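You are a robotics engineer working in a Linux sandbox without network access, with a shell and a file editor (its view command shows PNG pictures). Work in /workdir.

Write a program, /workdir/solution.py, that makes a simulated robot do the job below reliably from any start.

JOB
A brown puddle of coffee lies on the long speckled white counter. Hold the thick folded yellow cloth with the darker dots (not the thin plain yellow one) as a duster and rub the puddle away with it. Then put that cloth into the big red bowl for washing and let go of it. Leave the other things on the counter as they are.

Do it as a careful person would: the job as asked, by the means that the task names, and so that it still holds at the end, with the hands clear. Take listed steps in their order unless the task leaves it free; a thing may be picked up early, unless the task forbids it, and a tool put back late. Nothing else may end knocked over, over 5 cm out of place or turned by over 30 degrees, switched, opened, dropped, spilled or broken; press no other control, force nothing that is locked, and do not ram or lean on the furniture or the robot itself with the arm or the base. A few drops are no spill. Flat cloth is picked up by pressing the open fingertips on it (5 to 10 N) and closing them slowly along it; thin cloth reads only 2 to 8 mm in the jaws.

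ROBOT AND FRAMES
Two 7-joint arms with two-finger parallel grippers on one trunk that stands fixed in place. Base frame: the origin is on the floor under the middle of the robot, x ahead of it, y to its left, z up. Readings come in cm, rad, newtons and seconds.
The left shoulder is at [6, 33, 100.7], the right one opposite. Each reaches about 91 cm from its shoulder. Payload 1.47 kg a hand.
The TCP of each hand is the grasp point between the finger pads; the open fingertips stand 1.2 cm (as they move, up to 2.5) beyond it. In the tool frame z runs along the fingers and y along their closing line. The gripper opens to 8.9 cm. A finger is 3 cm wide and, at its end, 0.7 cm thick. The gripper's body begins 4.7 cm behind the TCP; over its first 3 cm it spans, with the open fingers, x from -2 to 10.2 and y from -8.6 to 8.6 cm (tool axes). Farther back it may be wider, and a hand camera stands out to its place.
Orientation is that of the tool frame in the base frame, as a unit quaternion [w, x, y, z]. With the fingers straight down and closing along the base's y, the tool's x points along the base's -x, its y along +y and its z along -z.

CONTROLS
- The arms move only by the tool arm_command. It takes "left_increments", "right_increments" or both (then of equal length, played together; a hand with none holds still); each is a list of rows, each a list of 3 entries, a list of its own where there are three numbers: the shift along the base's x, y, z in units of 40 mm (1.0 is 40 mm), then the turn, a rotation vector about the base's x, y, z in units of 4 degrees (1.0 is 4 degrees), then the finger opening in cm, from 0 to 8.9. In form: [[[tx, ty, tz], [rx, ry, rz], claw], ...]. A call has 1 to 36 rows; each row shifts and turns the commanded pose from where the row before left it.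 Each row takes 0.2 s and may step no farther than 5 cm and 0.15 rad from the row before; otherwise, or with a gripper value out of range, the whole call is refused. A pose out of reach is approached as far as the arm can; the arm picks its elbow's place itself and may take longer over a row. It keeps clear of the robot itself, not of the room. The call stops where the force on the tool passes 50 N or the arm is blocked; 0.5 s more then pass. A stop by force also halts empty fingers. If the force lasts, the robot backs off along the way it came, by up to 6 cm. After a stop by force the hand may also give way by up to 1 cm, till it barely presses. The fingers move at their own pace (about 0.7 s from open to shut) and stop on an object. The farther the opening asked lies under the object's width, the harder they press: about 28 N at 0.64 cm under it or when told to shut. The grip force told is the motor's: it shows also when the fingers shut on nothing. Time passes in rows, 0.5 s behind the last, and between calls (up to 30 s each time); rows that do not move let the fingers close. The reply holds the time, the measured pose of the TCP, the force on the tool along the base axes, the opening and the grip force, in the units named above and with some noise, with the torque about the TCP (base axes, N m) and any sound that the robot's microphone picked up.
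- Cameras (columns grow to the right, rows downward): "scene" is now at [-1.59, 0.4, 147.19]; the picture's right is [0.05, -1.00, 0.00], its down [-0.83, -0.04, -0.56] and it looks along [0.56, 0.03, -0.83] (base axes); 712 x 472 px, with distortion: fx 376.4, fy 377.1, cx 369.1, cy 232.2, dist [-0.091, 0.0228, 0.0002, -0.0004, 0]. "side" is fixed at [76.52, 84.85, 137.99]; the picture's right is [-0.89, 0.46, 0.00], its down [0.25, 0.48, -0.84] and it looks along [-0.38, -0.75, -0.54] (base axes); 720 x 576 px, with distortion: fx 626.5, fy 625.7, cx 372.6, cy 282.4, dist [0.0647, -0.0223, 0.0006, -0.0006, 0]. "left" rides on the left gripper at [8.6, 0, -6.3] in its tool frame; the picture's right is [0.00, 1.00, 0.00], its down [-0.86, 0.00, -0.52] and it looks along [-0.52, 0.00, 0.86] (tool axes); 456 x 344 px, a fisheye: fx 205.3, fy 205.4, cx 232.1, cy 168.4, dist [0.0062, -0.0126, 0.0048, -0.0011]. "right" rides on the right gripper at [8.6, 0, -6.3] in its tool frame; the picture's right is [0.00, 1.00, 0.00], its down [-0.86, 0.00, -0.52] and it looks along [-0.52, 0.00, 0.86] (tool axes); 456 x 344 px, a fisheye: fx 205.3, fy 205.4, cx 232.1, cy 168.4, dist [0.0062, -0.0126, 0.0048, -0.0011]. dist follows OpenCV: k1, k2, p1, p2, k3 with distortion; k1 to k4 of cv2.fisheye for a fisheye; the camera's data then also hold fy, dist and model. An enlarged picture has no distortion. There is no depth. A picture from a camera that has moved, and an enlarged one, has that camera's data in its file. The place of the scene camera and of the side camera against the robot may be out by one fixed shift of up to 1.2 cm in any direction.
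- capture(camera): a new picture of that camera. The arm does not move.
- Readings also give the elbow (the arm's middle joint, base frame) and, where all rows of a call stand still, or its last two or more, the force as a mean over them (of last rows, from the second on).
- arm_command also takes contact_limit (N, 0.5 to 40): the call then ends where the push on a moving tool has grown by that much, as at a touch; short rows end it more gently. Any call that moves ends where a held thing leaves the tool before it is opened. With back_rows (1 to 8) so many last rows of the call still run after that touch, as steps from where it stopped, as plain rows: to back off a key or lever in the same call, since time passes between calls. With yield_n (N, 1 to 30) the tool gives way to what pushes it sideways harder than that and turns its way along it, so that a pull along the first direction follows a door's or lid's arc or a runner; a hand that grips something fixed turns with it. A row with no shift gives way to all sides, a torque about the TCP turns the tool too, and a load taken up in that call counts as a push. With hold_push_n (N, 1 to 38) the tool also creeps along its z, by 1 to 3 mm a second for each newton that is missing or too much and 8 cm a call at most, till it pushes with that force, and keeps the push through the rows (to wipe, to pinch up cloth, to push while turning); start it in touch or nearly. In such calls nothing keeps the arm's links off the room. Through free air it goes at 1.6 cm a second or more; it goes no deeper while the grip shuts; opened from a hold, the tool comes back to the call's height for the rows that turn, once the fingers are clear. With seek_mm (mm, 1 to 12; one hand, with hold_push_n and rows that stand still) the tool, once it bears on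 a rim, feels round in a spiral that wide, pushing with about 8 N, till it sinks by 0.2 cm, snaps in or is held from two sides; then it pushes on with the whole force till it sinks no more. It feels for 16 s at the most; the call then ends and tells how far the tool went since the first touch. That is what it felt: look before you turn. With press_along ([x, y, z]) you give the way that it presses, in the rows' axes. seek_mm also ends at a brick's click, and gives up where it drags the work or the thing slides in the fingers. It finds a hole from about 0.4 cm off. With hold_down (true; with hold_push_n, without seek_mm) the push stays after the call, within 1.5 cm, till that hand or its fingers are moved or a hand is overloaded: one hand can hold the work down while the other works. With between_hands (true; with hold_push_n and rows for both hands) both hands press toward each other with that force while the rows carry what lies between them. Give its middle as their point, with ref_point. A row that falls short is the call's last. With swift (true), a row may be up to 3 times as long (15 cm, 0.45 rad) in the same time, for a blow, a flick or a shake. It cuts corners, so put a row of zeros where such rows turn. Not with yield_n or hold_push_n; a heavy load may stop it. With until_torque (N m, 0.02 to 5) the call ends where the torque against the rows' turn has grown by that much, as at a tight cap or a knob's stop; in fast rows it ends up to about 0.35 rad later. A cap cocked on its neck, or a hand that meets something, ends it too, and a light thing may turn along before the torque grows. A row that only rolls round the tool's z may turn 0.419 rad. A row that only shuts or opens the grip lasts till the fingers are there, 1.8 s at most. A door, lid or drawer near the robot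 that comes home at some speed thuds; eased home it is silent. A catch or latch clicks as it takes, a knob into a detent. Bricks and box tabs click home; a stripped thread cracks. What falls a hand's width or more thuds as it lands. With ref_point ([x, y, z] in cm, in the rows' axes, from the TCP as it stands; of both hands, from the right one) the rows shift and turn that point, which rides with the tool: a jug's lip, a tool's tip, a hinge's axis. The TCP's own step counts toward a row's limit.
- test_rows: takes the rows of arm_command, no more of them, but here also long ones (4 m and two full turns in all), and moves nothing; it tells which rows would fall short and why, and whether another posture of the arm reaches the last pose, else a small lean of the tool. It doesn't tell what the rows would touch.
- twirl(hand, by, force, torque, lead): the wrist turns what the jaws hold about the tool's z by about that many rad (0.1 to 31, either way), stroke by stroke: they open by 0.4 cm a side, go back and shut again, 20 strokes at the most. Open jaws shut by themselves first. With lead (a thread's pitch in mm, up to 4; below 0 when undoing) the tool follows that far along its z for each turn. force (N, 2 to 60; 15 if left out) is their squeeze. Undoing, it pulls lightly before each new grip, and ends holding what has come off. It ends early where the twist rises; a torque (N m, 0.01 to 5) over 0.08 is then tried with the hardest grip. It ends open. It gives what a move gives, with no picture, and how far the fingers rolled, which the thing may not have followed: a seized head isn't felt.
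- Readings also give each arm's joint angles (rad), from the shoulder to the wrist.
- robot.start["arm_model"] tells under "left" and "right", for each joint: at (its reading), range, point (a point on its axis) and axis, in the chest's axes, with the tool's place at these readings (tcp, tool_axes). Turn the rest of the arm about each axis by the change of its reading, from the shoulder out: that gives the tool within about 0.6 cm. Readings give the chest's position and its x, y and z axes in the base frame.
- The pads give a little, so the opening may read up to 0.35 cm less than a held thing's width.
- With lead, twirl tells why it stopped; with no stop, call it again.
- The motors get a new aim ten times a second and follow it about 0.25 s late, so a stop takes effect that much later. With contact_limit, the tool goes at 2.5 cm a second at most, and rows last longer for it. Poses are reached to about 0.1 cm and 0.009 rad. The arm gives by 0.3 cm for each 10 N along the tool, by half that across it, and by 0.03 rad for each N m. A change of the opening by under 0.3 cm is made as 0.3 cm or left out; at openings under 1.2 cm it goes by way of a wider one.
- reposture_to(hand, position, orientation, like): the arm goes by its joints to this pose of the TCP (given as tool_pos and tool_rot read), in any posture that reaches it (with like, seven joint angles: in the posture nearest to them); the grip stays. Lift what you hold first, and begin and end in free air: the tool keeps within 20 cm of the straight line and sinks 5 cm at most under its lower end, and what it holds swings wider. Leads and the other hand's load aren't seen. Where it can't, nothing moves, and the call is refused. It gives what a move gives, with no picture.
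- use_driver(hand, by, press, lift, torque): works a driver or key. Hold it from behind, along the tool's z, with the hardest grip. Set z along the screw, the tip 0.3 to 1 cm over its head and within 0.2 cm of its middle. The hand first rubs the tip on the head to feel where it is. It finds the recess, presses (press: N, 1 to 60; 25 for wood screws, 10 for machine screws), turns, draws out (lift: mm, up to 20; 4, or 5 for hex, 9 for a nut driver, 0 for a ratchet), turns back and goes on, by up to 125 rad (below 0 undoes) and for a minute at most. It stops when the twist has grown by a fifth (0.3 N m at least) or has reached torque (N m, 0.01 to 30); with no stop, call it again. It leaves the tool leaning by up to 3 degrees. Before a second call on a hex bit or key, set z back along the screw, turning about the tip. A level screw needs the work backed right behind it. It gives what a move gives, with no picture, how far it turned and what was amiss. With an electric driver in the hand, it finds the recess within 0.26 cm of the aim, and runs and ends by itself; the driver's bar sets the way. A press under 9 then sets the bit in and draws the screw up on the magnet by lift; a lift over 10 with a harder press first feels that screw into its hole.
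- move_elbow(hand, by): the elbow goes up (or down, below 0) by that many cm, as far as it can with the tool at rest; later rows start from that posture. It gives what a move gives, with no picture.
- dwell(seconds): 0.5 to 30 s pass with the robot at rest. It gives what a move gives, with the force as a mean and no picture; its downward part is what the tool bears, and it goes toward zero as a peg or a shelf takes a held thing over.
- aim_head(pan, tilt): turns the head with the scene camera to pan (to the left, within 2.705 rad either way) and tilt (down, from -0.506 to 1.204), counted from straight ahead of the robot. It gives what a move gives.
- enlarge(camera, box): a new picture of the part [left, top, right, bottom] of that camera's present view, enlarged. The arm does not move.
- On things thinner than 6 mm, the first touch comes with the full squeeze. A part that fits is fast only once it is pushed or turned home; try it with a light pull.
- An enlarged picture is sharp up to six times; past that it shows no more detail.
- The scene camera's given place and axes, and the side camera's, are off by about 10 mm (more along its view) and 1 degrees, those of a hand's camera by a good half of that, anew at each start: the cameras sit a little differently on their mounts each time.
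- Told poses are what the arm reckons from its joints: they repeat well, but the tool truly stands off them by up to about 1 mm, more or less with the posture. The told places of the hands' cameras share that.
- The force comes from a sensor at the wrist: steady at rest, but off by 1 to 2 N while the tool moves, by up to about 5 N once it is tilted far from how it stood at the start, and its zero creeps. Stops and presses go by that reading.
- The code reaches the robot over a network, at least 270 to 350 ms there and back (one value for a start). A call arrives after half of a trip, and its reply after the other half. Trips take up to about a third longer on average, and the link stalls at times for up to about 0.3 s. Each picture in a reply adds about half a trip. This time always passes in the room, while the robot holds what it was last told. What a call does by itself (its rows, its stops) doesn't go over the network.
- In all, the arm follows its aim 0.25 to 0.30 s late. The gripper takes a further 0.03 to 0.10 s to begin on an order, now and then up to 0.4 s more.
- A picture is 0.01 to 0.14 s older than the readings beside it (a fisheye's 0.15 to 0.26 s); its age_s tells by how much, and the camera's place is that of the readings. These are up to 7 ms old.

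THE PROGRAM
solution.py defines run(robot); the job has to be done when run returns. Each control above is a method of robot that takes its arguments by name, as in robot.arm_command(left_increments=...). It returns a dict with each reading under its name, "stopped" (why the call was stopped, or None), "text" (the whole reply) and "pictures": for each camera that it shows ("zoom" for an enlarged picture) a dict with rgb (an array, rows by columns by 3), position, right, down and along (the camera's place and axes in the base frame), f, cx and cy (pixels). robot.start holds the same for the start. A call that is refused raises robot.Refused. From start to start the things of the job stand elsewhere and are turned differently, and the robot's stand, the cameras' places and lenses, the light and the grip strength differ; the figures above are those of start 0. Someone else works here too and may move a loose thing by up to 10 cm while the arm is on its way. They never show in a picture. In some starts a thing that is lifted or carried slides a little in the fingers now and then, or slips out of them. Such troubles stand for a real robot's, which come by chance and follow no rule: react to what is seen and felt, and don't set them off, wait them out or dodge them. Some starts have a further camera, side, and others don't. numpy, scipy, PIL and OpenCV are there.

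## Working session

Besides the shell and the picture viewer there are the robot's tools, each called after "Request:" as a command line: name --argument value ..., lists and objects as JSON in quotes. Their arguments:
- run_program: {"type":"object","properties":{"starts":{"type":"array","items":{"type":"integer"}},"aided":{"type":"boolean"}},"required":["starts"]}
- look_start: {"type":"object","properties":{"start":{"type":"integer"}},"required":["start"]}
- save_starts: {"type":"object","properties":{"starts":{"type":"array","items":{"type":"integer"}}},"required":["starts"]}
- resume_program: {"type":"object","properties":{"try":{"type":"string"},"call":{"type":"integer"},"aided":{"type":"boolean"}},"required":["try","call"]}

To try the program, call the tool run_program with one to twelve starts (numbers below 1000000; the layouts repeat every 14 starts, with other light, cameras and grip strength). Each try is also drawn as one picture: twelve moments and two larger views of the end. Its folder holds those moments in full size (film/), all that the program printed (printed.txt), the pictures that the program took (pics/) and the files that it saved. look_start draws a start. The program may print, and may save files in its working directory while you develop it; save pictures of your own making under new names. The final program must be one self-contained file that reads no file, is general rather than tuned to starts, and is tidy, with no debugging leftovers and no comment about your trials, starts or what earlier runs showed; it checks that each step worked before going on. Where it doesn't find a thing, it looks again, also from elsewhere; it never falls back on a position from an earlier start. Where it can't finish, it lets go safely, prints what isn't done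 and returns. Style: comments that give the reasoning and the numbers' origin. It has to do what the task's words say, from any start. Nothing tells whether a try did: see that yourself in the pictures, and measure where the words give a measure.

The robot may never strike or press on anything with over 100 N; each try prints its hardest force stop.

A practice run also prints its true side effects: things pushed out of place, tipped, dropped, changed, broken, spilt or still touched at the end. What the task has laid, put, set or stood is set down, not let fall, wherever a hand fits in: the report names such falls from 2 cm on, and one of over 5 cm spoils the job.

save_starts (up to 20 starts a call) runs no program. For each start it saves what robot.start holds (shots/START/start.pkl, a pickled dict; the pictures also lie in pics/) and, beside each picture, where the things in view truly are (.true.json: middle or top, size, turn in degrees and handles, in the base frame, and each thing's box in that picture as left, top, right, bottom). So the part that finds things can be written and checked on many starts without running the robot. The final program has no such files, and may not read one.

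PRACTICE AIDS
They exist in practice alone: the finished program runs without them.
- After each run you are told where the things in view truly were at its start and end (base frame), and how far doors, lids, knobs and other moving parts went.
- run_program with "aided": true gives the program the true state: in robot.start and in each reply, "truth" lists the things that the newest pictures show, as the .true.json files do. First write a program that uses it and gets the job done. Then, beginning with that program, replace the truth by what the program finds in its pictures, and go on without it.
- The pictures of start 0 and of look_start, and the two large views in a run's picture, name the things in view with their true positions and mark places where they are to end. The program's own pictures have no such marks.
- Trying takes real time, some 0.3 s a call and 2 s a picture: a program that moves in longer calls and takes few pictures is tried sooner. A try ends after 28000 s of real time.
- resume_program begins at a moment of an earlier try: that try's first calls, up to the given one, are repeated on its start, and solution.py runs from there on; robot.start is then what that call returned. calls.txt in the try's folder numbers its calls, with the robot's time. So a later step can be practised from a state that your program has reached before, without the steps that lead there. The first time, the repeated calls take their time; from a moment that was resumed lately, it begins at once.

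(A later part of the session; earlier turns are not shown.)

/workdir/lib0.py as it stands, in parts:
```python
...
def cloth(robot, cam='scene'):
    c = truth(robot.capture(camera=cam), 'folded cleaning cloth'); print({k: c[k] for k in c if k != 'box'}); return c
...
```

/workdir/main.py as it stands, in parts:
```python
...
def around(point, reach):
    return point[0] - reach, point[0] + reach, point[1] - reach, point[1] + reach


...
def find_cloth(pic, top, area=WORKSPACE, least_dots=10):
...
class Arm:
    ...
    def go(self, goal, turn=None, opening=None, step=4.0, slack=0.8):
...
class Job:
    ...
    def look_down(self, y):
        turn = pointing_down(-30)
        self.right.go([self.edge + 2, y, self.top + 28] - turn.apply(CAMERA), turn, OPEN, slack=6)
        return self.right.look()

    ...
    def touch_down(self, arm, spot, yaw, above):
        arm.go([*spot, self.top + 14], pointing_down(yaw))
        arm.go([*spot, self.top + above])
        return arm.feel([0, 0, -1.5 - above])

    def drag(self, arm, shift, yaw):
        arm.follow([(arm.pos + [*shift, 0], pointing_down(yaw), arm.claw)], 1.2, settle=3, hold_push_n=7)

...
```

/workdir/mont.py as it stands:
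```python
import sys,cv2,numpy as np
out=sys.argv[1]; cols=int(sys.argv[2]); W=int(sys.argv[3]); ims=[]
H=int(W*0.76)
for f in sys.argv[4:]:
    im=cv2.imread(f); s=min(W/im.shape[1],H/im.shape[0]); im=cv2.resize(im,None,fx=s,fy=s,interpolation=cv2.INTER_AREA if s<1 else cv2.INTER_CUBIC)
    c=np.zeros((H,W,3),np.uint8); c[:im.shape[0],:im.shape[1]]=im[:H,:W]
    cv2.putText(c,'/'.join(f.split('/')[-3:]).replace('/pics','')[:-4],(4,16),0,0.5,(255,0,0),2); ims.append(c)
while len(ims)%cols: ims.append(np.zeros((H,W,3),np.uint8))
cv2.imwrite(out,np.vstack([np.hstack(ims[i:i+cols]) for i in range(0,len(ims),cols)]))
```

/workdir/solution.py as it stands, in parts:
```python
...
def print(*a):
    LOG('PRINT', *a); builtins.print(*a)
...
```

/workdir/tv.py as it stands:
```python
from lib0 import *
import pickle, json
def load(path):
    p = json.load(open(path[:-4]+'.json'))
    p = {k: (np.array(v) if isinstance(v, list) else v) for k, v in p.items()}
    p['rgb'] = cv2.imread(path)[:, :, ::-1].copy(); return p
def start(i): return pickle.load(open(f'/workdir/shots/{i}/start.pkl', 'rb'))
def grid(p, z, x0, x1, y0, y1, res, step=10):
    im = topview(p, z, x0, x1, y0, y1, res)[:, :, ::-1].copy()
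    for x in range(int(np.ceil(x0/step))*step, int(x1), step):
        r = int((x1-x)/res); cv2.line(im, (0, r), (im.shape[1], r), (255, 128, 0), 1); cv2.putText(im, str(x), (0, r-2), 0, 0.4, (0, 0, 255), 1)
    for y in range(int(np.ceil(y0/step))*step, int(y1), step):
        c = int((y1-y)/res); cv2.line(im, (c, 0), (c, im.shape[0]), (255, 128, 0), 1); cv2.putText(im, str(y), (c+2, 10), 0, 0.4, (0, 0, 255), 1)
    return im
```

Request:
run_program --starts '[1003,1005,1006,1007,1008,1009,1010,1011]' --aided true

```text
start 1003: the program ran to its end; ended at 214 s after 94 calls; force stops 0; side effects: none; picture: runs/019_start1003/film.png
truly, at the start (base frame, cm): folded cleaning cloth middle [53.5, -52.5, 81.0], turned -80.0 degrees; drip bowl middle [51.4, 40.6, 84.5], turned -85.0 degrees; worn toothbrush head middle [75.8, 8.0, 99.2], turned -90.0 degrees; electric toothbrush button middle [74.3, 8.0, 89.0], slid to -0.0 (shut 0.0, open 0.3)
truly, at the end (base frame, cm): folded cleaning cloth middle [51.8, 40.9, 84.3], turned -90.0 degrees; drip bowl middle [51.7, 40.9, 84.5], turned -88.0 degrees; comb middle [71.0, -51.5, 80.2], turned -92.0 degrees; bangle middle [72.0, -33.8, 80.8], turned 180.0 degrees; toothbrush middle [77.8, -44.6, 80.8], turned -88.0 degrees; nail polish cap middle [72.0, 47.0, 85.9], turned -85.0 degrees; folded glasses middle [74.0, -23.0, 82.1], turned -100.0 degrees; ultraviolet steriliser start button middle [87.9, -42.5, 83.3], slid to -0.0 (shut 0.0, open 0.3); wax warmer dial middle [83.4, -62.0, 84.5], turned to -0.0 degrees (shut 0.0, open 180.0); nail polish bottle middle [72.0, 47.0, 82.1], turned -85.0 degrees; fabric plasters box middle [70.1, -11.9, 85.0], turned -89.0 degrees; powder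 compact lid middle [72.0, 24.5, 81.5], turned to -0.0 degrees (shut 0.0, open 115.0); wax pot middle [74.5, -73.5, 83.1], turned -90.0 degrees; powder compact middle [72.0, 24.5, 80.5], turned -100.0 degrees; ultrasonic cleaner start button middle [85.3, -19.5, 85.5], slid to -0.0 (shut 0.0, open 0.3); ultraviolet steriliser lid middle [95.7, -39.0, 86.3], turned to -0.0 degrees (shut 0.0, open 105.0)
truly, parts that move: electric toothbrush button slides from 0 (shut) to 3 (open) mm: -0 at the start, -0 to -0 on the way, -0 at the end; wax warmer dial turns from 0 (shut) to 180 (open) degrees: -0 at the start, -0 to -0 on the way, -0 at the end; wax pot handle turns from -90 (shut) to 90 (open) degrees: -90 at the start, -90 to -90 on the way, -90 at the end; counter top right drawer slides from 0 (shut) to 550 (open) mm: 0 at the start, 0 to 0 on the way, 0 at the end; ultraviolet steriliser start button slides from 0 (shut) to 3 (open) mm: -0 at the start, -0 to -0 on the way, -0 at the end; counter top middle drawer slides from 0 (shut) to 550 (open) mm: 0 at the start, 0 to 0 on the way, 0 at the end; ultrasonic cleaner start button slides from 0 (shut) to 3 (open) mm: -0 at the start, -0 to -0 on the way, -0 at the end; ultraviolet steriliser lid turns from 0 (shut) to 105 (open) degrees: -0 at the start, -0 to -0 on the way, -0 at the end
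DROP f=0.43 [53.58, 15.11, 109.46]
Setback: the cloth is not in the fingers

start 1005: the program ran to its end; ended at 206 s after 89 calls; force stops 0; side effects: none; picture: runs/019_start1005/film.png
truly, at the start (base frame, cm): folded cleaning cloth middle [53.0, -39.0, 81.0], turned -143.0 degrees; drip bowl middle [52.0, 36.5, 84.5], turned -83.0 degrees; fabric plasters box middle [70.1, -6.9, 85.0], turned -89.0 degrees; worn toothbrush head middle [75.8, 13.0, 99.2], turned -90.0 degrees
truly, at the end (base frame, cm): folded cleaning cloth middle [52.4, 37.1, 83.7], turned -95.0 degrees; drip bowl middle [52.4, 36.4, 84.5], turned -81.0 degrees; bangle middle [72.0, -28.8, 80.8], turned -180.0 degrees; comb middle [71.0, -46.5, 80.2], turned -92.0 degrees; toothbrush middle [77.8, -39.5, 80.8], turned -88.0 degrees; folded glasses middle [74.0, -18.0, 82.1], turned -100.0 degrees; nail polish cap middle [72.0, 52.0, 85.9], turned -85.0 degrees; powder compact lid middle [72.0, 29.5, 81.5], turned to -0.0 degrees (shut 0.0, open 115.0); worn toothbrush head middle [75.8, 13.0, 99.2], turned -90.0 degrees; ultraviolet steriliser start button middle [87.9, -37.5, 83.3], slid to -0.0 (shut 0.0, open 0.3); powder compact middle [72.0, 29.5, 80.5], turned -100.0 degrees; wax warmer dial middle [83.4, -57.0, 84.5], turned to -0.0 degrees (shut 0.0, open 180.0); fabric plasters box middle [70.1, -6.9, 85.0], turned -89.0 degrees; nail polish bottle middle [72.0, 52.0, 82.1], turned -85.0 degrees; rechargeable battery middle [73.5, 20.0, 82.4], turned -90.0 degrees; electric toothbrush button middle [74.3, 13.0, 89.0], slid to -0.0 (shut 0.0, open 0.3)
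truly, parts that move: wax warmer dial turns from 0 (shut) to 180 (open) degrees: -0 at the start, -0 to -0 on the way, -0 at the end; ultraviolet steriliser start button slides from 0 (shut) to 3 (open) mm: -0 at the start, -0 to -0 on the way, -0 at the end; wax pot handle turns from -90 (shut) to 90 (open) degrees: -90 at the start, -90 to -90 on the way, -90 at the end; ultrasonic cleaner start button slides from 0 (shut) to 3 (open) mm: -0 at the start, -0 to -0 on the way, -0 at the end; counter top right drawer slides from 0 (shut) to 550 (open) mm: 0 at the start, 0 to 0 on the way, 0 at the end; ultraviolet steriliser lid turns from 0 (shut) to 105 (open) degrees: -0 at the start, -0 to -0 on the way, -0 at the end; counter top middle drawer slides from 0 (shut) to 550 (open) mm: 0 at the start, 0 to 0 on the way, 0 at the end; electric toothbrush button slides from 0 (shut) to 3 (open) mm: -0 at the start, -0 to -0 on the way, -0 at the end
DROP f=0.74 [52.53, 29.5, 109.63]
Setback: the cloth is not in the fingers

start 1006: the program ran to its end; ended at 101 s after 38 calls; force stops 0; side effects: folded cloth was dropped, not set down; folded cleaning cloth was let fall 15 cm into its place; picture: runs/019_start1006/film.png
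truly, at the start (base frame, cm): folded cleaning cloth middle [44.6, -27.2, 81.0], turned 66.0 degrees; drip bowl middle [49.0, 23.0, 84.5], turned 180.0 degrees; worn toothbrush head middle [70.8, 13.0, 99.2], turned -90.0 degrees; electric toothbrush button middle [69.3, 13.0, 89.0], slid to -0.0 (shut 0.0, open 0.3); electric toothbrush middle [71.0, 13.0, 87.8], turned -90.0 degrees
truly, at the end (base frame, cm): folded cleaning cloth middle [46.1, 19.3, 85.9], turned 55.0 degrees; drip bowl middle [49.0, 23.0, 84.5], turned -180.0 degrees; comb middle [66.0, -46.5, 80.2], turned -92.0 degrees; bangle middle [67.0, -28.8, 80.8], turned 180.0 degrees; toothbrush middle [72.8, -39.6, 80.8], turned -88.0 degrees; folded glasses middle [69.0, -18.0, 82.1], turned -100.0 degrees; worn toothbrush head middle [70.8, 13.0, 99.2], turned -90.0 degrees; wax warmer dial middle [78.4, -57.0, 84.5], turned to -0.0 degrees (shut 0.0, open 180.0); ultraviolet steriliser start button middle [82.9, -37.5, 83.3], slid to -0.0 (shut 0.0, open 0.3); fabric plasters box middle [65.1, -6.9, 85.0], turned -89.0 degrees; wax pot middle [69.5, -68.5, 83.1], turned -90.0 degrees; electric toothbrush button middle [69.3, 13.0, 89.0], slid to -0.0 (shut 0.0, open 0.3); wax pot handle middle [74.7, -68.5, 85.6], turned to -90.0 degrees (shut -90.0, open 90.0); ultrasonic cleaner start button middle [80.3, -14.5, 85.5], slid to -0.0 (shut 0.0, open 0.3); ultraviolet steriliser lid middle [90.7, -34.0, 86.3], turned to -0.0 degrees (shut 0.0, open 105.0); electric toothbrush middle [71.0, 13.0, 87.8], turned -90.0 degrees
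truly, parts that move: electric toothbrush button slides from 0 (shut) to 3 (open) mm: -0 at the start, -0 to -0 on the way, -0 at the end; ultrasonic cleaner start button slides from 0 (shut) to 3 (open) mm: -0 at the start, -0 to -0 on the way, -0 at the end; ultraviolet steriliser start button slides from 0 (shut) to 3 (open) mm: -0 at the start, -0 to -0 on the way, -0 at the end; counter top middle drawer slides from 0 (shut) to 550 (open) mm: 0 at the start, 0 to 0 on the way, 0 at the end; wax warmer dial turns from 0 (shut) to 180 (open) degrees: -0 at the start, -0 to -0 on the way, -0 at the end; wax pot handle turns from -90 (shut) to 90 (open) degrees: -90 at the start, -90 to -90 on the way, -90 at the end; ultraviolet steriliser lid turns from 0 (shut) to 105 (open) degrees: -0 at the start, -0 to -0 on the way, -0 at the end; powder compact lid turns from 0 (shut) to 115 (open) degrees: -0 at the start, -0 to -0 on the way, -0 at the end
DROP f=0.81 [48.02, 18.11, 109.63]
Setback: the cloth is not in the fingers

start 1007: the program ran to its end; ended at 505 s after 308 calls; force stops 0; side effects: none; picture: runs/019_start1007/film.png
truly, at the start (base frame, cm): folded cleaning cloth middle [48.7, -32.5, 81.0], turned -6.0 degrees; drip bowl middle [54.0, 18.0, 84.5], turned 180.0 degrees; worn toothbrush head middle [75.8, 8.0, 99.2], turned -90.0 degrees; electric toothbrush button middle [74.3, 8.0, 89.0], slid to -0.0 (shut 0.0, open 0.3)
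truly, at the end (base frame, cm): folded cleaning cloth middle [64.0, -19.6, 82.2], turned 80.0 degrees; drip bowl middle [54.0, 18.0, 84.5], turned 180.0 degrees; fabric plasters box middle [71.0, -12.0, 85.0], turned -78.0 degrees; folded glasses middle [74.4, -23.2, 82.1], turned -100.0 degrees; measuring jug middle [72.4, -4.8, 85.8], turned 20.0 degrees; bangle middle [72.0, -33.8, 80.8], turned 180.0 degrees; ultrasonic cleaner start button middle [85.3, -19.5, 85.5], slid to -0.0 (shut 0.0, open 0.3); counter top middle drawer middle [70.9, -7.0, 65.1], slid to 0.0 (shut 0.0, open 55.0); electric toothbrush button middle [74.3, 8.0, 89.0], slid to -0.0 (shut 0.0, open 0.3); electric toothbrush middle [76.0, 8.0, 87.8], turned -90.0 degrees; worn toothbrush head middle [75.8, 8.0, 99.2], turned -90.0 degrees; ultrasonic cleaner middle [92.2, -15.0, 84.4], turned -90.0 degrees; toothbrush middle [77.8, -44.6, 80.8], turned -88.0 degrees; ultrasonic cleaner lid middle [94.8, -15.0, 89.3], turned to -0.0 degrees (shut 0.0, open 105.0); comb middle [71.0, -51.5, 80.2], turned -92.0 degrees; rechargeable battery middle [73.5, 15.0, 82.4], turned -90.0 degrees
truly, parts that move: electric toothbrush button slides from 0 (shut) to 3 (open) mm: -0 at the start, -0 to -0 on the way, -0 at the end; ultrasonic cleaner start button slides from 0 (shut) to 3 (open) mm: -0 at the start, -0 to -0 on the way, -0 at the end; counter top middle drawer slides from 0 (shut) to 550 (open) mm: 0 at the start, 0 to 0 on the way, 0 at the end; wax warmer dial turns from 0 (shut) to 180 (open) degrees: -0 at the start, -0 to -0 on the way, -0 at the end; wax pot handle turns from -90 (shut) to 90 (open) degrees: -90 at the start, -90 to -90 on the way, -90 at the end; ultraviolet steriliser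 lid turns from 0 (shut) to 105 (open) degrees: -0 at the start, -0 to -0 on the way, -0 at the end; ultraviolet steriliser start button slides from 0 (shut) to 3 (open) mm: -0 at the start, -0 to -0 on the way, -0 at the end; powder compact lid turns from 0 (shut) to 115 (open) degrees: -0 at the start, -0 to -0 on the way, -0 at the end
DROP f=0.60 [53.29, 8.72, 109.52]
Setback: the cloth is not in the fingers
Setback: the cloth does not come to lie on the edge
Setback: the cloth does not come to lie on the edge
Setback: the cloth does not come to lie on the edge
Setback: the cloth does not come to lie on the edge
Setback: the cloth does not come to lie on the edge
Not done: the cloth is not in the bowl.

start 1008: the program ran to its end; ended at 224 s after 99 calls; force stops 0; side effects: none; picture: runs/019_start1008/film.png
truly, at the start (base frame, cm): folded cleaning cloth middle [52.3, -37.7, 81.0], turned 95.0 degrees; drip bowl middle [51.1, 35.8, 84.5], turned 109.0 degrees; worn toothbrush head middle [75.8, 18.0, 99.2], turned -90.0 degrees
truly, at the end (base frame, cm): folded cleaning cloth middle [52.9, 35.7, 83.5], turned 106.0 degrees; drip bowl middle [53.5, 34.8, 84.5], turned 123.0 degrees; comb middle [71.0, -41.5, 80.2], turned -92.0 degrees; bangle middle [72.0, -23.8, 80.8], turned 180.0 degrees; toothbrush middle [77.8, -34.6, 80.8], turned -88.0 degrees; worn toothbrush head middle [75.8, 18.0, 99.2], turned -90.0 degrees; folded glasses middle [74.0, -13.0, 82.1], turned -100.0 degrees; ultraviolet steriliser start button middle [87.9, -32.5, 83.3], slid to -0.0 (shut 0.0, open 0.3); powder compact lid middle [72.0, 34.5, 81.5], turned to -0.0 degrees (shut 0.0, open 115.0); wax warmer dial middle [83.4, -52.0,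 84.5], turned to -0.0 degrees (shut 0.0, open 180.0); powder compact middle [72.0, 34.5, 80.5], turned -100.0 degrees; electric toothbrush button middle [74.3, 18.0, 89.0], slid to -0.0 (shut 0.0, open 0.3); rechargeable battery middle [73.5, 25.0, 82.4], turned -90.0 degrees; rechargeable battery middle [76.5, 30.0, 82.4], turned -90.0 degrees; nail polish cap middle [72.0, 57.0, 85.9], turned -85.0 degrees; electric toothbrush middle [76.0, 18.0, 87.8], turned -90.0 degrees
truly, parts that move: wax warmer dial turns from 0 (shut) to 180 (open) degrees: -0 at the start, -0 to -0 on the way, -0 at the end; wax pot handle turns from -90 (shut) to 90 (open) degrees: -90 at the start, -90 to -90 on the way, -90 at the end; counter top right drawer slides from 0 (shut) to 550 (open) mm: 0 at the start, 0 to 0 on the way, 0 at the end; ultrasonic cleaner start button slides from 0 (shut) to 3 (open) mm: -0 at the start, -0 to -0 on the way, -0 at the end; ultraviolet steriliser lid turns from 0 (shut) to 105 (open) degrees: -0 at the start, -0 to -0 on the way, -0 at the end; counter top middle drawer slides from 0 (shut) to 550 (open) mm: 0 at the start, 0 to 0 on the way, 0 at the end; electric toothbrush button slides from 0 (shut) to 3 (open) mm: -0 at the start, -0 to -0 on the way, -0 at the end; ultraviolet steriliser start button slides from 0 (shut) to 3 (open) mm: -0 at the start, -0 to -0 on the way, -0 at the end
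DROP f=0.65 [53.67, 26.51, 109.55]
Setback: the cloth is not in the fingers

start 1009: the program ran to its end; ended at 214 s after 91 calls; force stops 0; side effects: none; picture: runs/019_start1009/film.png
truly, at the start (base frame, cm): folded cleaning cloth middle [52.3, -37.0, 81.0], turned -56.0 degrees; drip bowl middle [50.6, 39.3, 84.5], turned -78.0 degrees; worn toothbrush head middle [75.8, 13.0, 99.2], turned -90.0 degrees; electric toothbrush button middle [74.3, 13.0, 89.0], slid to -0.0 (shut 0.0, open 0.3)
truly, at the end (base frame, cm): folded cleaning cloth middle [50.1, 39.2, 85.4], turned -2.0 degrees; drip bowl middle [50.8, 39.2, 84.5], turned -78.0 degrees; comb middle [71.0, -46.5, 80.2], turned -92.0 degrees; bangle middle [72.0, -28.8, 80.8], turned 180.0 degrees; toothbrush middle [77.8, -39.6, 80.8], turned -88.0 degrees; folded glasses middle [74.0, -18.0, 82.1], turned -100.0 degrees; nail polish cap middle [72.0, 52.0, 85.9], turned -85.0 degrees; ultraviolet steriliser start button middle [87.9, -37.5, 83.3], slid to -0.0 (shut 0.0, open 0.3); wax warmer dial middle [83.4, -57.0, 84.5], turned to -0.0 degrees (shut 0.0, open 180.0); powder compact lid middle [72.0, 29.5, 81.5], turned to -0.0 degrees (shut 0.0, open 115.0); nail polish bottle middle [72.0, 52.0, 82.1], turned -85.0 degrees; powder compact middle [72.0, 29.5, 80.5], turned -100.0 degrees; fabric plasters box middle [70.1, -6.9, 85.0], turned -89.0 degrees; worn toothbrush head middle [75.8, 13.0, 99.2], turned -90.0 degrees; wax pot middle [74.5, -68.5, 83.1], turned -90.0 degrees; ultrasonic cleaner start button middle [85.3, -14.5, 85.5], slid to -0.0 (shut 0.0, open 0.3)
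truly, parts that move: electric toothbrush button slides from 0 (shut) to 3 (open) mm: -0 at the start, -0 to -0 on the way, -0 at the end; wax warmer dial turns from 0 (shut) to 180 (open) degrees: -0 at the start, -0 to -0 on the way, -0 at the end; ultraviolet steriliser start button slides from 0 (shut) to 3 (open) mm: -0 at the start, -0 to -0 on the way, -0 at the end; wax pot handle turns from -90 (shut) to 90 (open) degrees: -90 at the start, -90 to -90 on the way, -90 at the end; ultrasonic cleaner start button slides from 0 (shut) to 3 (open) mm: -0 at the start, -0 to -0 on the way, -0 at the end; counter top right drawer slides from 0 (shut) to 550 (open) mm: 0 at the start, 0 to 0 on the way, 0 at the end; counter top middle drawer slides from 0 (shut) to 550 (open) mm: 0 at the start, 0 to 0 on the way, 0 at the end; ultraviolet steriliser lid turns from 0 (shut) to 105 (open) degrees: -0 at the start, -0 to -0 on the way, -0 at the end
DROP f=0.99 [53.61, 33.49, 109.59]
Setback: the cloth is not in the fingers

start 1010: the program ran to its end; ended at 188 s after 78 calls; force stops 0; side effects: none; picture: runs/019_start1010/film.png
truly, at the start (base frame, cm): folded cleaning cloth middle [54.8, -23.3, 81.0], turned 117.0 degrees; drip bowl middle [51.0, 29.1, 84.5], turned -5.0 degrees; worn toothbrush head middle [75.8, 18.0, 99.2], turned -90.0 degrees
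truly, at the end (base frame, cm): folded cleaning cloth middle [50.7, 28.1, 83.5], turned 90.0 degrees; drip bowl middle [51.2, 29.1, 84.5], turned -4.0 degrees; comb middle [71.0, -41.5, 80.2], turned -92.0 degrees; bangle middle [72.0, -23.8, 80.8], turned 180.0 degrees; worn toothbrush head middle [75.8, 18.0, 99.2], turned -90.0 degrees; toothbrush middle [77.8, -34.6, 80.8], turned -88.0 degrees; folded glasses middle [74.0, -13.0, 82.1], turned -100.0 degrees; electric toothbrush button middle [74.3, 18.0, 89.0], slid to -0.0 (shut 0.0, open 0.3); powder compact lid middle [72.0, 34.5, 81.5], turned to -0.0 degrees (shut 0.0, open 115.0); rechargeable battery middle [73.5, 25.0, 82.4], turned -90.0 degrees; electric toothbrush middle [76.0, 18.0, 87.8], turned -90.0 degrees; powder compact middle [72.0, 34.5, 80.5], turned -100.0 degrees; ultraviolet steriliser start button middle [87.9, -32.5, 83.3], slid to -0.0 (shut 0.0, open 0.3); rechargeable battery middle [76.5, 30.0, 82.4], turned -90.0 degrees; fabric plasters box middle [70.1, -1.9, 85.0], turned -89.0 degrees; ultrasonic cleaner start button middle [85.3, -9.5, 85.5], slid to -0.0 (shut 0.0, open 0.3)
truly, parts that move: ultraviolet steriliser start button slides from 0 (shut) to 3 (open) mm: -0 at the start, -0 to -0 on the way, -0 at the end; ultrasonic cleaner start button slides from 0 (shut) to 3 (open) mm: -0 at the start, -0 to -0 on the way, -0 at the end; wax warmer dial turns from 0 (shut) to 180 (open) degrees: -0 at the start, -0 to -0 on the way, -0 at the end; counter top middle drawer slides from 0 (shut) to 550 (open) mm: 0 at the start, 0 to 0 on the way, 0 at the end; ultraviolet steriliser lid turns from 0 (shut) to 105 (open) degrees: -0 at the start, -0 to -0 on the way, -0 at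 the end; counter top right drawer slides from 0 (shut) to 550 (open) mm: 0 at the start, 0 to 0 on the way, 0 at the end; electric toothbrush button slides from 0 (shut) to 3 (open) mm: -0 at the start, -0 to -0 on the way, -0 at the end; wax pot handle turns from -90 (shut) to 90 (open) degrees: -90 at the start, -90 to -90 on the way, -90 at the end
DROP f=0.39 [52.05, 15.53, 109.52]
Setback: the cloth is not in the fingers

start 1011: the program ran to its end; ended at 194 s after 81 calls; force stops 0; side effects: none; picture: runs/019_start1011/film.png
truly, at the start (base frame, cm): folded cleaning cloth middle [49.3, -20.3, 81.0], turned -48.0 degrees; drip bowl middle [49.7, 36.6, 84.5], turned -3.0 degrees; worn toothbrush head middle [70.8, 13.0, 99.2], turned -90.0 degrees; fabric plasters box middle [65.1, -6.9, 85.0], turned -89.0 degrees; electric toothbrush button middle [69.3, 13.0, 89.0], slid to -0.0 (shut 0.0, open 0.3); folded glasses middle [69.0, -18.0, 82.1], turned -100.0 degrees; measuring jug middle [67.4, 0.2, 85.8], turned 20.0 degrees
truly, at the end (base frame, cm): folded cleaning cloth middle [50.3, 37.1, 83.7], turned -86.0 degrees; drip bowl middle [50.2, 36.4, 84.5], turned -1.0 degrees; comb middle [66.0, -46.5, 80.2], turned -92.0 degrees; bangle middle [67.0, -28.8, 80.8], turned 180.0 degrees; toothbrush middle [72.8, -39.6, 80.8], turned -88.0 degrees; folded glasses middle [69.0, -18.0, 82.1], turned -100.0 degrees; nail polish cap middle [67.0, 52.0, 85.9], turned -85.0 degrees; powder compact lid middle [67.0, 29.5, 81.5], turned to -0.0 degrees (shut 0.0, open 115.0); worn toothbrush head middle [70.8, 13.0, 99.2], turned -90.0 degrees; powder compact middle [67.0, 29.5, 80.5], turned -100.0 degrees; ultraviolet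 steriliser start button middle [82.9, -37.5, 83.3], slid to -0.0 (shut 0.0, open 0.3); nail polish bottle middle [67.0, 52.0, 82.1], turned -85.0 degrees; wax warmer dial middle [78.4, -57.0, 84.5], turned to -0.0 degrees (shut 0.0, open 180.0); rechargeable battery middle [68.5, 20.0, 82.4], turned -90.0 degrees; electric toothbrush button middle [69.3, 13.0, 89.0], slid to -0.0 (shut 0.0, open 0.3); rechargeable battery middle [71.5, 25.0, 82.4], turned -90.0 degrees
truly, parts that move: electric toothbrush button slides from 0 (shut) to 3 (open) mm: -0 at the start, -0 to -0 on the way, -0 at the end; ultrasonic cleaner start button slides from 0 (shut) to 3 (open) mm: -0 at the start, -0 to -0 on the way, -0 at the end; ultraviolet steriliser start button slides from 0 (shut) to 3 (open) mm: -0 at the start, -0 to -0 on the way, -0 at the end; counter top middle drawer slides from 0 (shut) to 550 (open) mm: 0 at the start, 0 to 0 on the way, 0 at the end; ultrasonic cleaner lid turns from 0 (shut) to 105 (open) degrees: -0 at the start, -0 to -0 on the way, -0 at the end; wax warmer dial turns from 0 (shut) to 180 (open) degrees: -0 at the start, -0 to -0 on the way, -0 at the end; wax pot handle turns from -90 (shut) to 90 (open) degrees: -90 at the start, -90 to -90 on the way, -90 at the end; ultraviolet steriliser lid turns from 0 (shut) to 105 (open) degrees: -0 at the start, -0 to -0 on the way, -0 at the end
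DROP f=0.82 [47.56, 32.57, 109.64]
Setback: the cloth is not in the fingers
```

```bash
cd /workdir && sed -n '/^DROP/,$p' runs/019_start1007/log.txt | grep -v "find_edge\|find_puddle\|^look_at\|-> look\|^touch_d" | sed 's/elb.*\]//; s/stopped in row.*/STOP/' | cut -c1-150 | head -50; ls runs/019_start1007/pics | grep png | sed -n 14,26p | tr '\n' ' '; cat t3.py | tail -5
```

```text
DROP 0.5997696743534968
      arm l t=103 [ 53.29   8.72 109.52] w 0.0 F [ 0.  -1.  -0.2]  the held thing left the tool
      T {'fold': ([53.6, -12.8, 82.9], 70.0, 23)}
PRINT Setback: the cloth is not in the fingers
recover top 80.05910723774102
fetch_back top 80.05910723774102
      arm l t=105 [ 53.29   8.74 110.05] w 3.96 F [-0.3 -0.6 -0.3]  
      arm l t=107 [ 53.29   2.71 110.07] w 3.96 F [0.3 0.5 0. ]  
look_into_bowl top 80.05910723774102
    find_bowl [54.  17.4]
    find_cloth c [ 54.57 -10.03] yaw -2 d 13.8 w 10.9 n 8
back_off top 80.05910723774102
      arm l t=110 [ 53.39   2.68 110.03] w 3.96 F [0.1 0.1 0.2]  
      arm l t=113 [ 37.09  12.23 112.29] w 8.85 F [0.4 0.3 0. ]  
slide_cloth_to_edge top 80.05910723774102
      arm r t=117 [ 50.75 -14.41 101.71] w 8.88 F [ 0.3 -0.1  0.2]  
    find_cloth c [ 54.84 -11.98] yaw -19 d 14.2 w 17.4 n 16
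      arm r t=120 [ 54.86 -11.92  94.14] w 8.88 F [0.1 0.2 0.1]  
      arm r t=122 [ 54.81 -11.87  88.53] w 8.88 F [0.1 0.6 0.3]  
      arm r t=126 [ 54.84 -11.9   84.79] w 8.88 F [0.3 0.2 0.3]  STOP
      T {'fold': ([57.4, -13.9, 81.7], 75.0, 1)}
  -> touch_down True
    find_cloth c [ 56.36 -12.86] yaw -29 d 14.0 w 15.2 n 9
drag top 80.05910723774102
      arm r t=130 [ 45.32 -21.79  81.84] w 8.88 F [ 0.2 -0.1  0. ]  
      T {'fold': ([59.4, -15.9, 81.9], 73.0, 20)}
      arm r t=132 [ 45.34 -21.8   87.76] w 8.88 F [0.3 0.4 0.1]  
      arm r t=134 [ 50.86 -25.88 101.76] w 8.88 F [ 0.2  0.1 -0.2]  
    find_cloth c [ 60.16 -15.26] yaw -17 d 14.6 w 16.4 n 16
      arm r t=137 [ 50.87 -19.65 101.74] w 8.88 F [ 0.3  0.4 -0.1]  
    find_cloth c [ 60.06 -15.16] yaw -18 d 14.5 w 15.9 n 15
      arm r t=139 [ 57.33 -15.12  94.02] w 8.88 F [ 0.   0.3 -0.5]  
      arm r t=140 [ 57.4  -15.03  84.86] w 8.91 F [-0.1  0.8  5.4]  
      arm r t=142 [ 57.45 -15.05  84.89] w 8.91 F [-0.2 -0.2  3.4]  STOP
  -> touch_down True
    find_cloth c [ 59.22 -14.6 ] yaw -26 d 13.7 w 15.7 n 8
drag top 80.05910723774102
      arm r t=146 [ 42.6  -21.79  81.59] w 8.88 F [ 0.5  0.1 -0.3]  
      T {'fold': ([59.6, -17.3, 81.9], 76.0, 20)}
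      arm r t=148 [ 42.61 -21.56  87.7 ] w 8.88 F [ 0.3 -0.1  0.1]  
      arm r t=150 [ 50.76 -25.91 101.75] w 8.88 F [0.3 0.  0. ]  
    find_cloth c [ 60.17 -16.68] yaw -14 d 14.6 w 16.3 n 16
      arm r t=153 [ 57.48 -16.8   94.06] w 8.88 F [ 0.2 -0.4  0.2]  
      arm r t=154 [ 57.51 -16.48  84.77] w 8.91 F [0.7 0.8 5.5]  
      arm r t=156 [ 57.53 -16.49  84.79] w 8.91 F [0.1 0.8 3.4]  STOP
  -> touch_down True
      T {'fold': ([60.0, -17.1, 81.8], 77.0, 15)}
    find_cloth c [ 59.6  -16.45] yaw -13 d 13.3 w 16.4 n 7
drag top 80.05910723774102
      arm r t=160 [ 42.71 -21.73  81.27] w 8.88 F [-0.2  0.1  0.9]  
059_left.png 060_right.png 066_right.png 071_right.png 076_right.png 078_right.png 083_right.png 088_right.png 092_right.png 097_right.png 102_right.png 106_right.png 111_right.png from main import *
from tv import start
class R: pass
for i in range(20):
    r=R(); r.start=start(i); j=Job(r); j.survey()
```

```bash
cd /workdir && p=runs/019_start1007/pics; python3 mont.py v/a.png 3 456 $p/060_right.png $p/066_right.png $p/071_right.png $p/078_right.png $p/083_right.png $p/097_right.png
```

```text
(no output)
```

View /workdir/v/a.png

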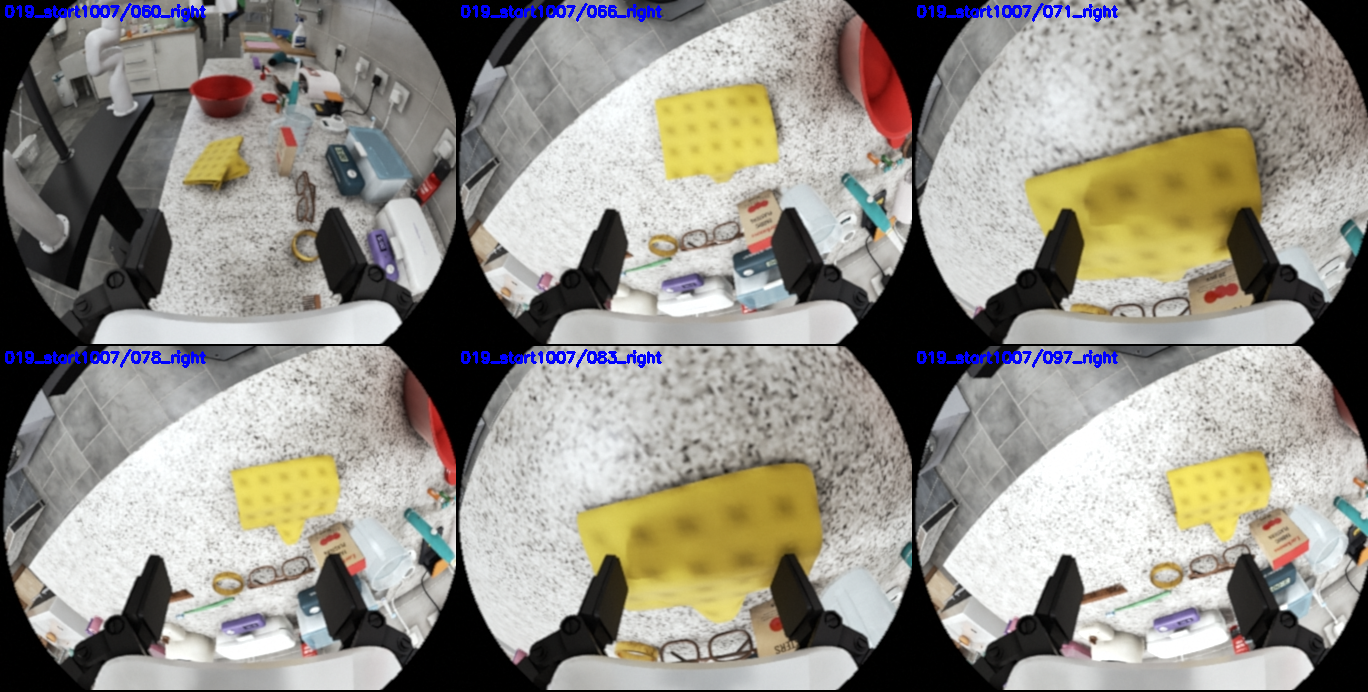

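```bash
cd /workdir && awk '$2>112 && $2<121' runs/019_start1007/calls.txt; cat > exp.py <<'EOF'

def run(robot):
    np.set_printoptions(precision=1, suppress=True, linewidth=200)
    j = Job(robot); j.top, j.edge, j.top_felt = 80.05, 41.3, True
    j.cloth = np.array([54.8, -12]); arm = j.right
    def look():
        c = find_cloth(j.look_down(j.cloth[1]), j.top, around(j.cloth, 30), 0); j.cloth = c.centre
        print('cloth', c.centre, 'yaw %.0f d %.1f w %.1f' % c[1:4]); return c
    c = look()
    for mode in MODES:
        u = np.array([np.cos(np.radians(c.yaw)), np.sin(np.radians(c.yaw))])
        off = {'near': -(c.depth / 2 - 2.5), 'far': c.depth / 2 - 3, 'rake': c.depth / 2 + 1.5}[mode]
        j.touch_down(arm, c.centre + u * off, c.yaw, 10); print(mode, 'touch', arm.pos)
        j.drag(arm, [-8, -3], c.yaw); print('  end', arm.pos)
        arm.go(arm.pos + [0, 0, 8]); c = look()
EOF
(cat main.py exp.py; echo "MODES = ['near']") > solution.py
```

```text
46 113.3 s arm_command
47 117.2 s arm_command
48 117.6 s capture
49 120.2 s arm_command
```

Request:
resume_program --try "019_start1007" --call 47

```text
start 1007: the program ran to its end; ended at 136 s after 9 calls; force stops 0; side effects: none; picture: runs/020_start1007/film.png
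truly, at the start (base frame, cm): folded cleaning cloth middle [48.7, -32.5, 81.0], turned -6.0 degrees; drip bowl middle [54.0, 18.0, 84.5], turned 180.0 degrees; worn toothbrush head middle [75.8, 8.0, 99.2], turned -90.0 degrees; electric toothbrush button middle [74.3, 8.0, 89.0], slid to -0.0 (shut 0.0, open 0.3)
truly, at the end (base frame, cm): folded cleaning cloth middle [49.4, -14.9, 81.0], turned 73.0 degrees; drip bowl middle [54.0, 18.0, 84.5], turned 180.0 degrees; fabric plasters box middle [70.1, -11.9, 85.0], turned -89.0 degrees; measuring jug middle [72.4, -4.8, 85.8], turned 20.0 degrees; folded glasses middle [74.0, -23.0, 82.1], turned -100.0 degrees; bangle middle [72.0, -33.8, 80.8], turned 180.0 degrees; worn toothbrush head middle [75.8, 8.0, 99.2], turned -90.0 degrees; electric toothbrush button middle [74.3, 8.0, 89.0], slid to -0.0 (shut 0.0, open 0.3); electric toothbrush middle [76.0, 8.0, 87.8], turned -90.0 degrees; ultrasonic cleaner start button middle [85.3, -19.5, 85.5], slid to -0.0 (shut 0.0, open 0.3); counter top middle drawer middle [70.9, -7.0, 65.1], slid to 0.0 (shut 0.0, open 55.0); rechargeable battery middle [73.5, 15.0, 82.4], turned -90.0 degrees
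truly, parts that move: electric toothbrush button slides from 0 (shut) to 3 (open) mm: -0 at the start, -0 to -0 on the way, -0 at the end; ultrasonic cleaner start button slides from 0 (shut) to 3 (open) mm: -0 at the start, -0 to -0 on the way, -0 at the end; counter top middle drawer slides from 0 (shut) to 550 (open) mm: 0 at the start, 0 to 0 on the way, 0 at the end; wax warmer dial turns from 0 (shut) to 180 (open) degrees: -0 at the start, -0 to -0 on the way, -0 at the end; wax pot handle turns from -90 (shut) to 90 (open) degrees: -90 at the start, -90 to -90 on the way, -90 at the end; ultraviolet steriliser lid turns from 0 (shut) to 105 (open) degrees: -0 at the start, -0 to -0 on the way, -0 at the end; powder compact lid turns from 0 (shut) to 115 (open) degrees: -0 at the start, -0 to -0 on the way, -0 at the end
cloth [ 55.  -11.7] yaw -19 d 14.3 w 17.3
near touch [ 50.6 -10.2  83.3]
  end [ 42.9 -13.1  83.2]
cloth [ 49.3 -14.1] yaw -17 d 15.6 w 15.2
```

```bash
cd /workdir && (cat main.py exp.py; echo "MODES = ['far']") > solution.py
```

```text
(no output)
```

Request:
resume_program --try "019_start1007" --call 47

```text
start 1007: the program ran to its end; ended at 133 s after 9 calls; force stops 0; side effects: none; picture: runs/021_start1007/film.png
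truly, at the start (base frame, cm): folded cleaning cloth middle [48.7, -32.5, 81.0], turned -6.0 degrees; drip bowl middle [54.0, 18.0, 84.5], turned 180.0 degrees; worn toothbrush head middle [75.8, 8.0, 99.2], turned -90.0 degrees; electric toothbrush button middle [74.3, 8.0, 89.0], slid to -0.0 (shut 0.0, open 0.3)
truly, at the end (base frame, cm): folded cleaning cloth middle [49.1, -14.3, 81.0], turned 78.0 degrees; drip bowl middle [54.0, 18.0, 84.5], turned 180.0 degrees; fabric plasters box middle [70.1, -11.9, 85.0], turned -89.0 degrees; measuring jug middle [72.4, -4.8, 85.8], turned 20.0 degrees; folded glasses middle [74.0, -23.0, 82.1], turned -100.0 degrees; worn toothbrush head middle [75.8, 8.0, 99.2], turned -90.0 degrees; bangle middle [72.0, -33.8, 80.8], turned 180.0 degrees; electric toothbrush button middle [74.3, 8.0, 89.0], slid to -0.0 (shut 0.0, open 0.3); electric toothbrush middle [76.0, 8.0, 87.8], turned -90.0 degrees; ultrasonic cleaner start button middle [85.3, -19.5, 85.5], slid to -0.0 (shut 0.0, open 0.3); counter top middle drawer middle [70.9, -7.0, 65.1], slid to 0.0 (shut 0.0, open 55.0); rechargeable battery middle [73.5, 15.0, 82.4], turned -90.0 degrees
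truly, parts that move: electric toothbrush button slides from 0 (shut) to 3 (open) mm: -0 at the start, -0 to -0 on the way, -0 at the end; ultrasonic cleaner start button slides from 0 (shut) to 3 (open) mm: -0 at the start, -0 to -0 on the way, -0 at the end; counter top middle drawer slides from 0 (shut) to 550 (open) mm: 0 at the start, 0 to 0 on the way, 0 at the end; ultrasonic cleaner lid turns from 0 (shut) to 105 (open) degrees: -0 at the start, -0 to -0 on the way, -0 at the end
cloth [ 55.  -11.7] yaw -19 d 14.3 w 17.3
far touch [ 58.9 -13.1  86.8]
  end [ 50.9 -16.1  86.6]
cloth [ 49.1 -13.6] yaw -13 d 15.8 w 15.2
```

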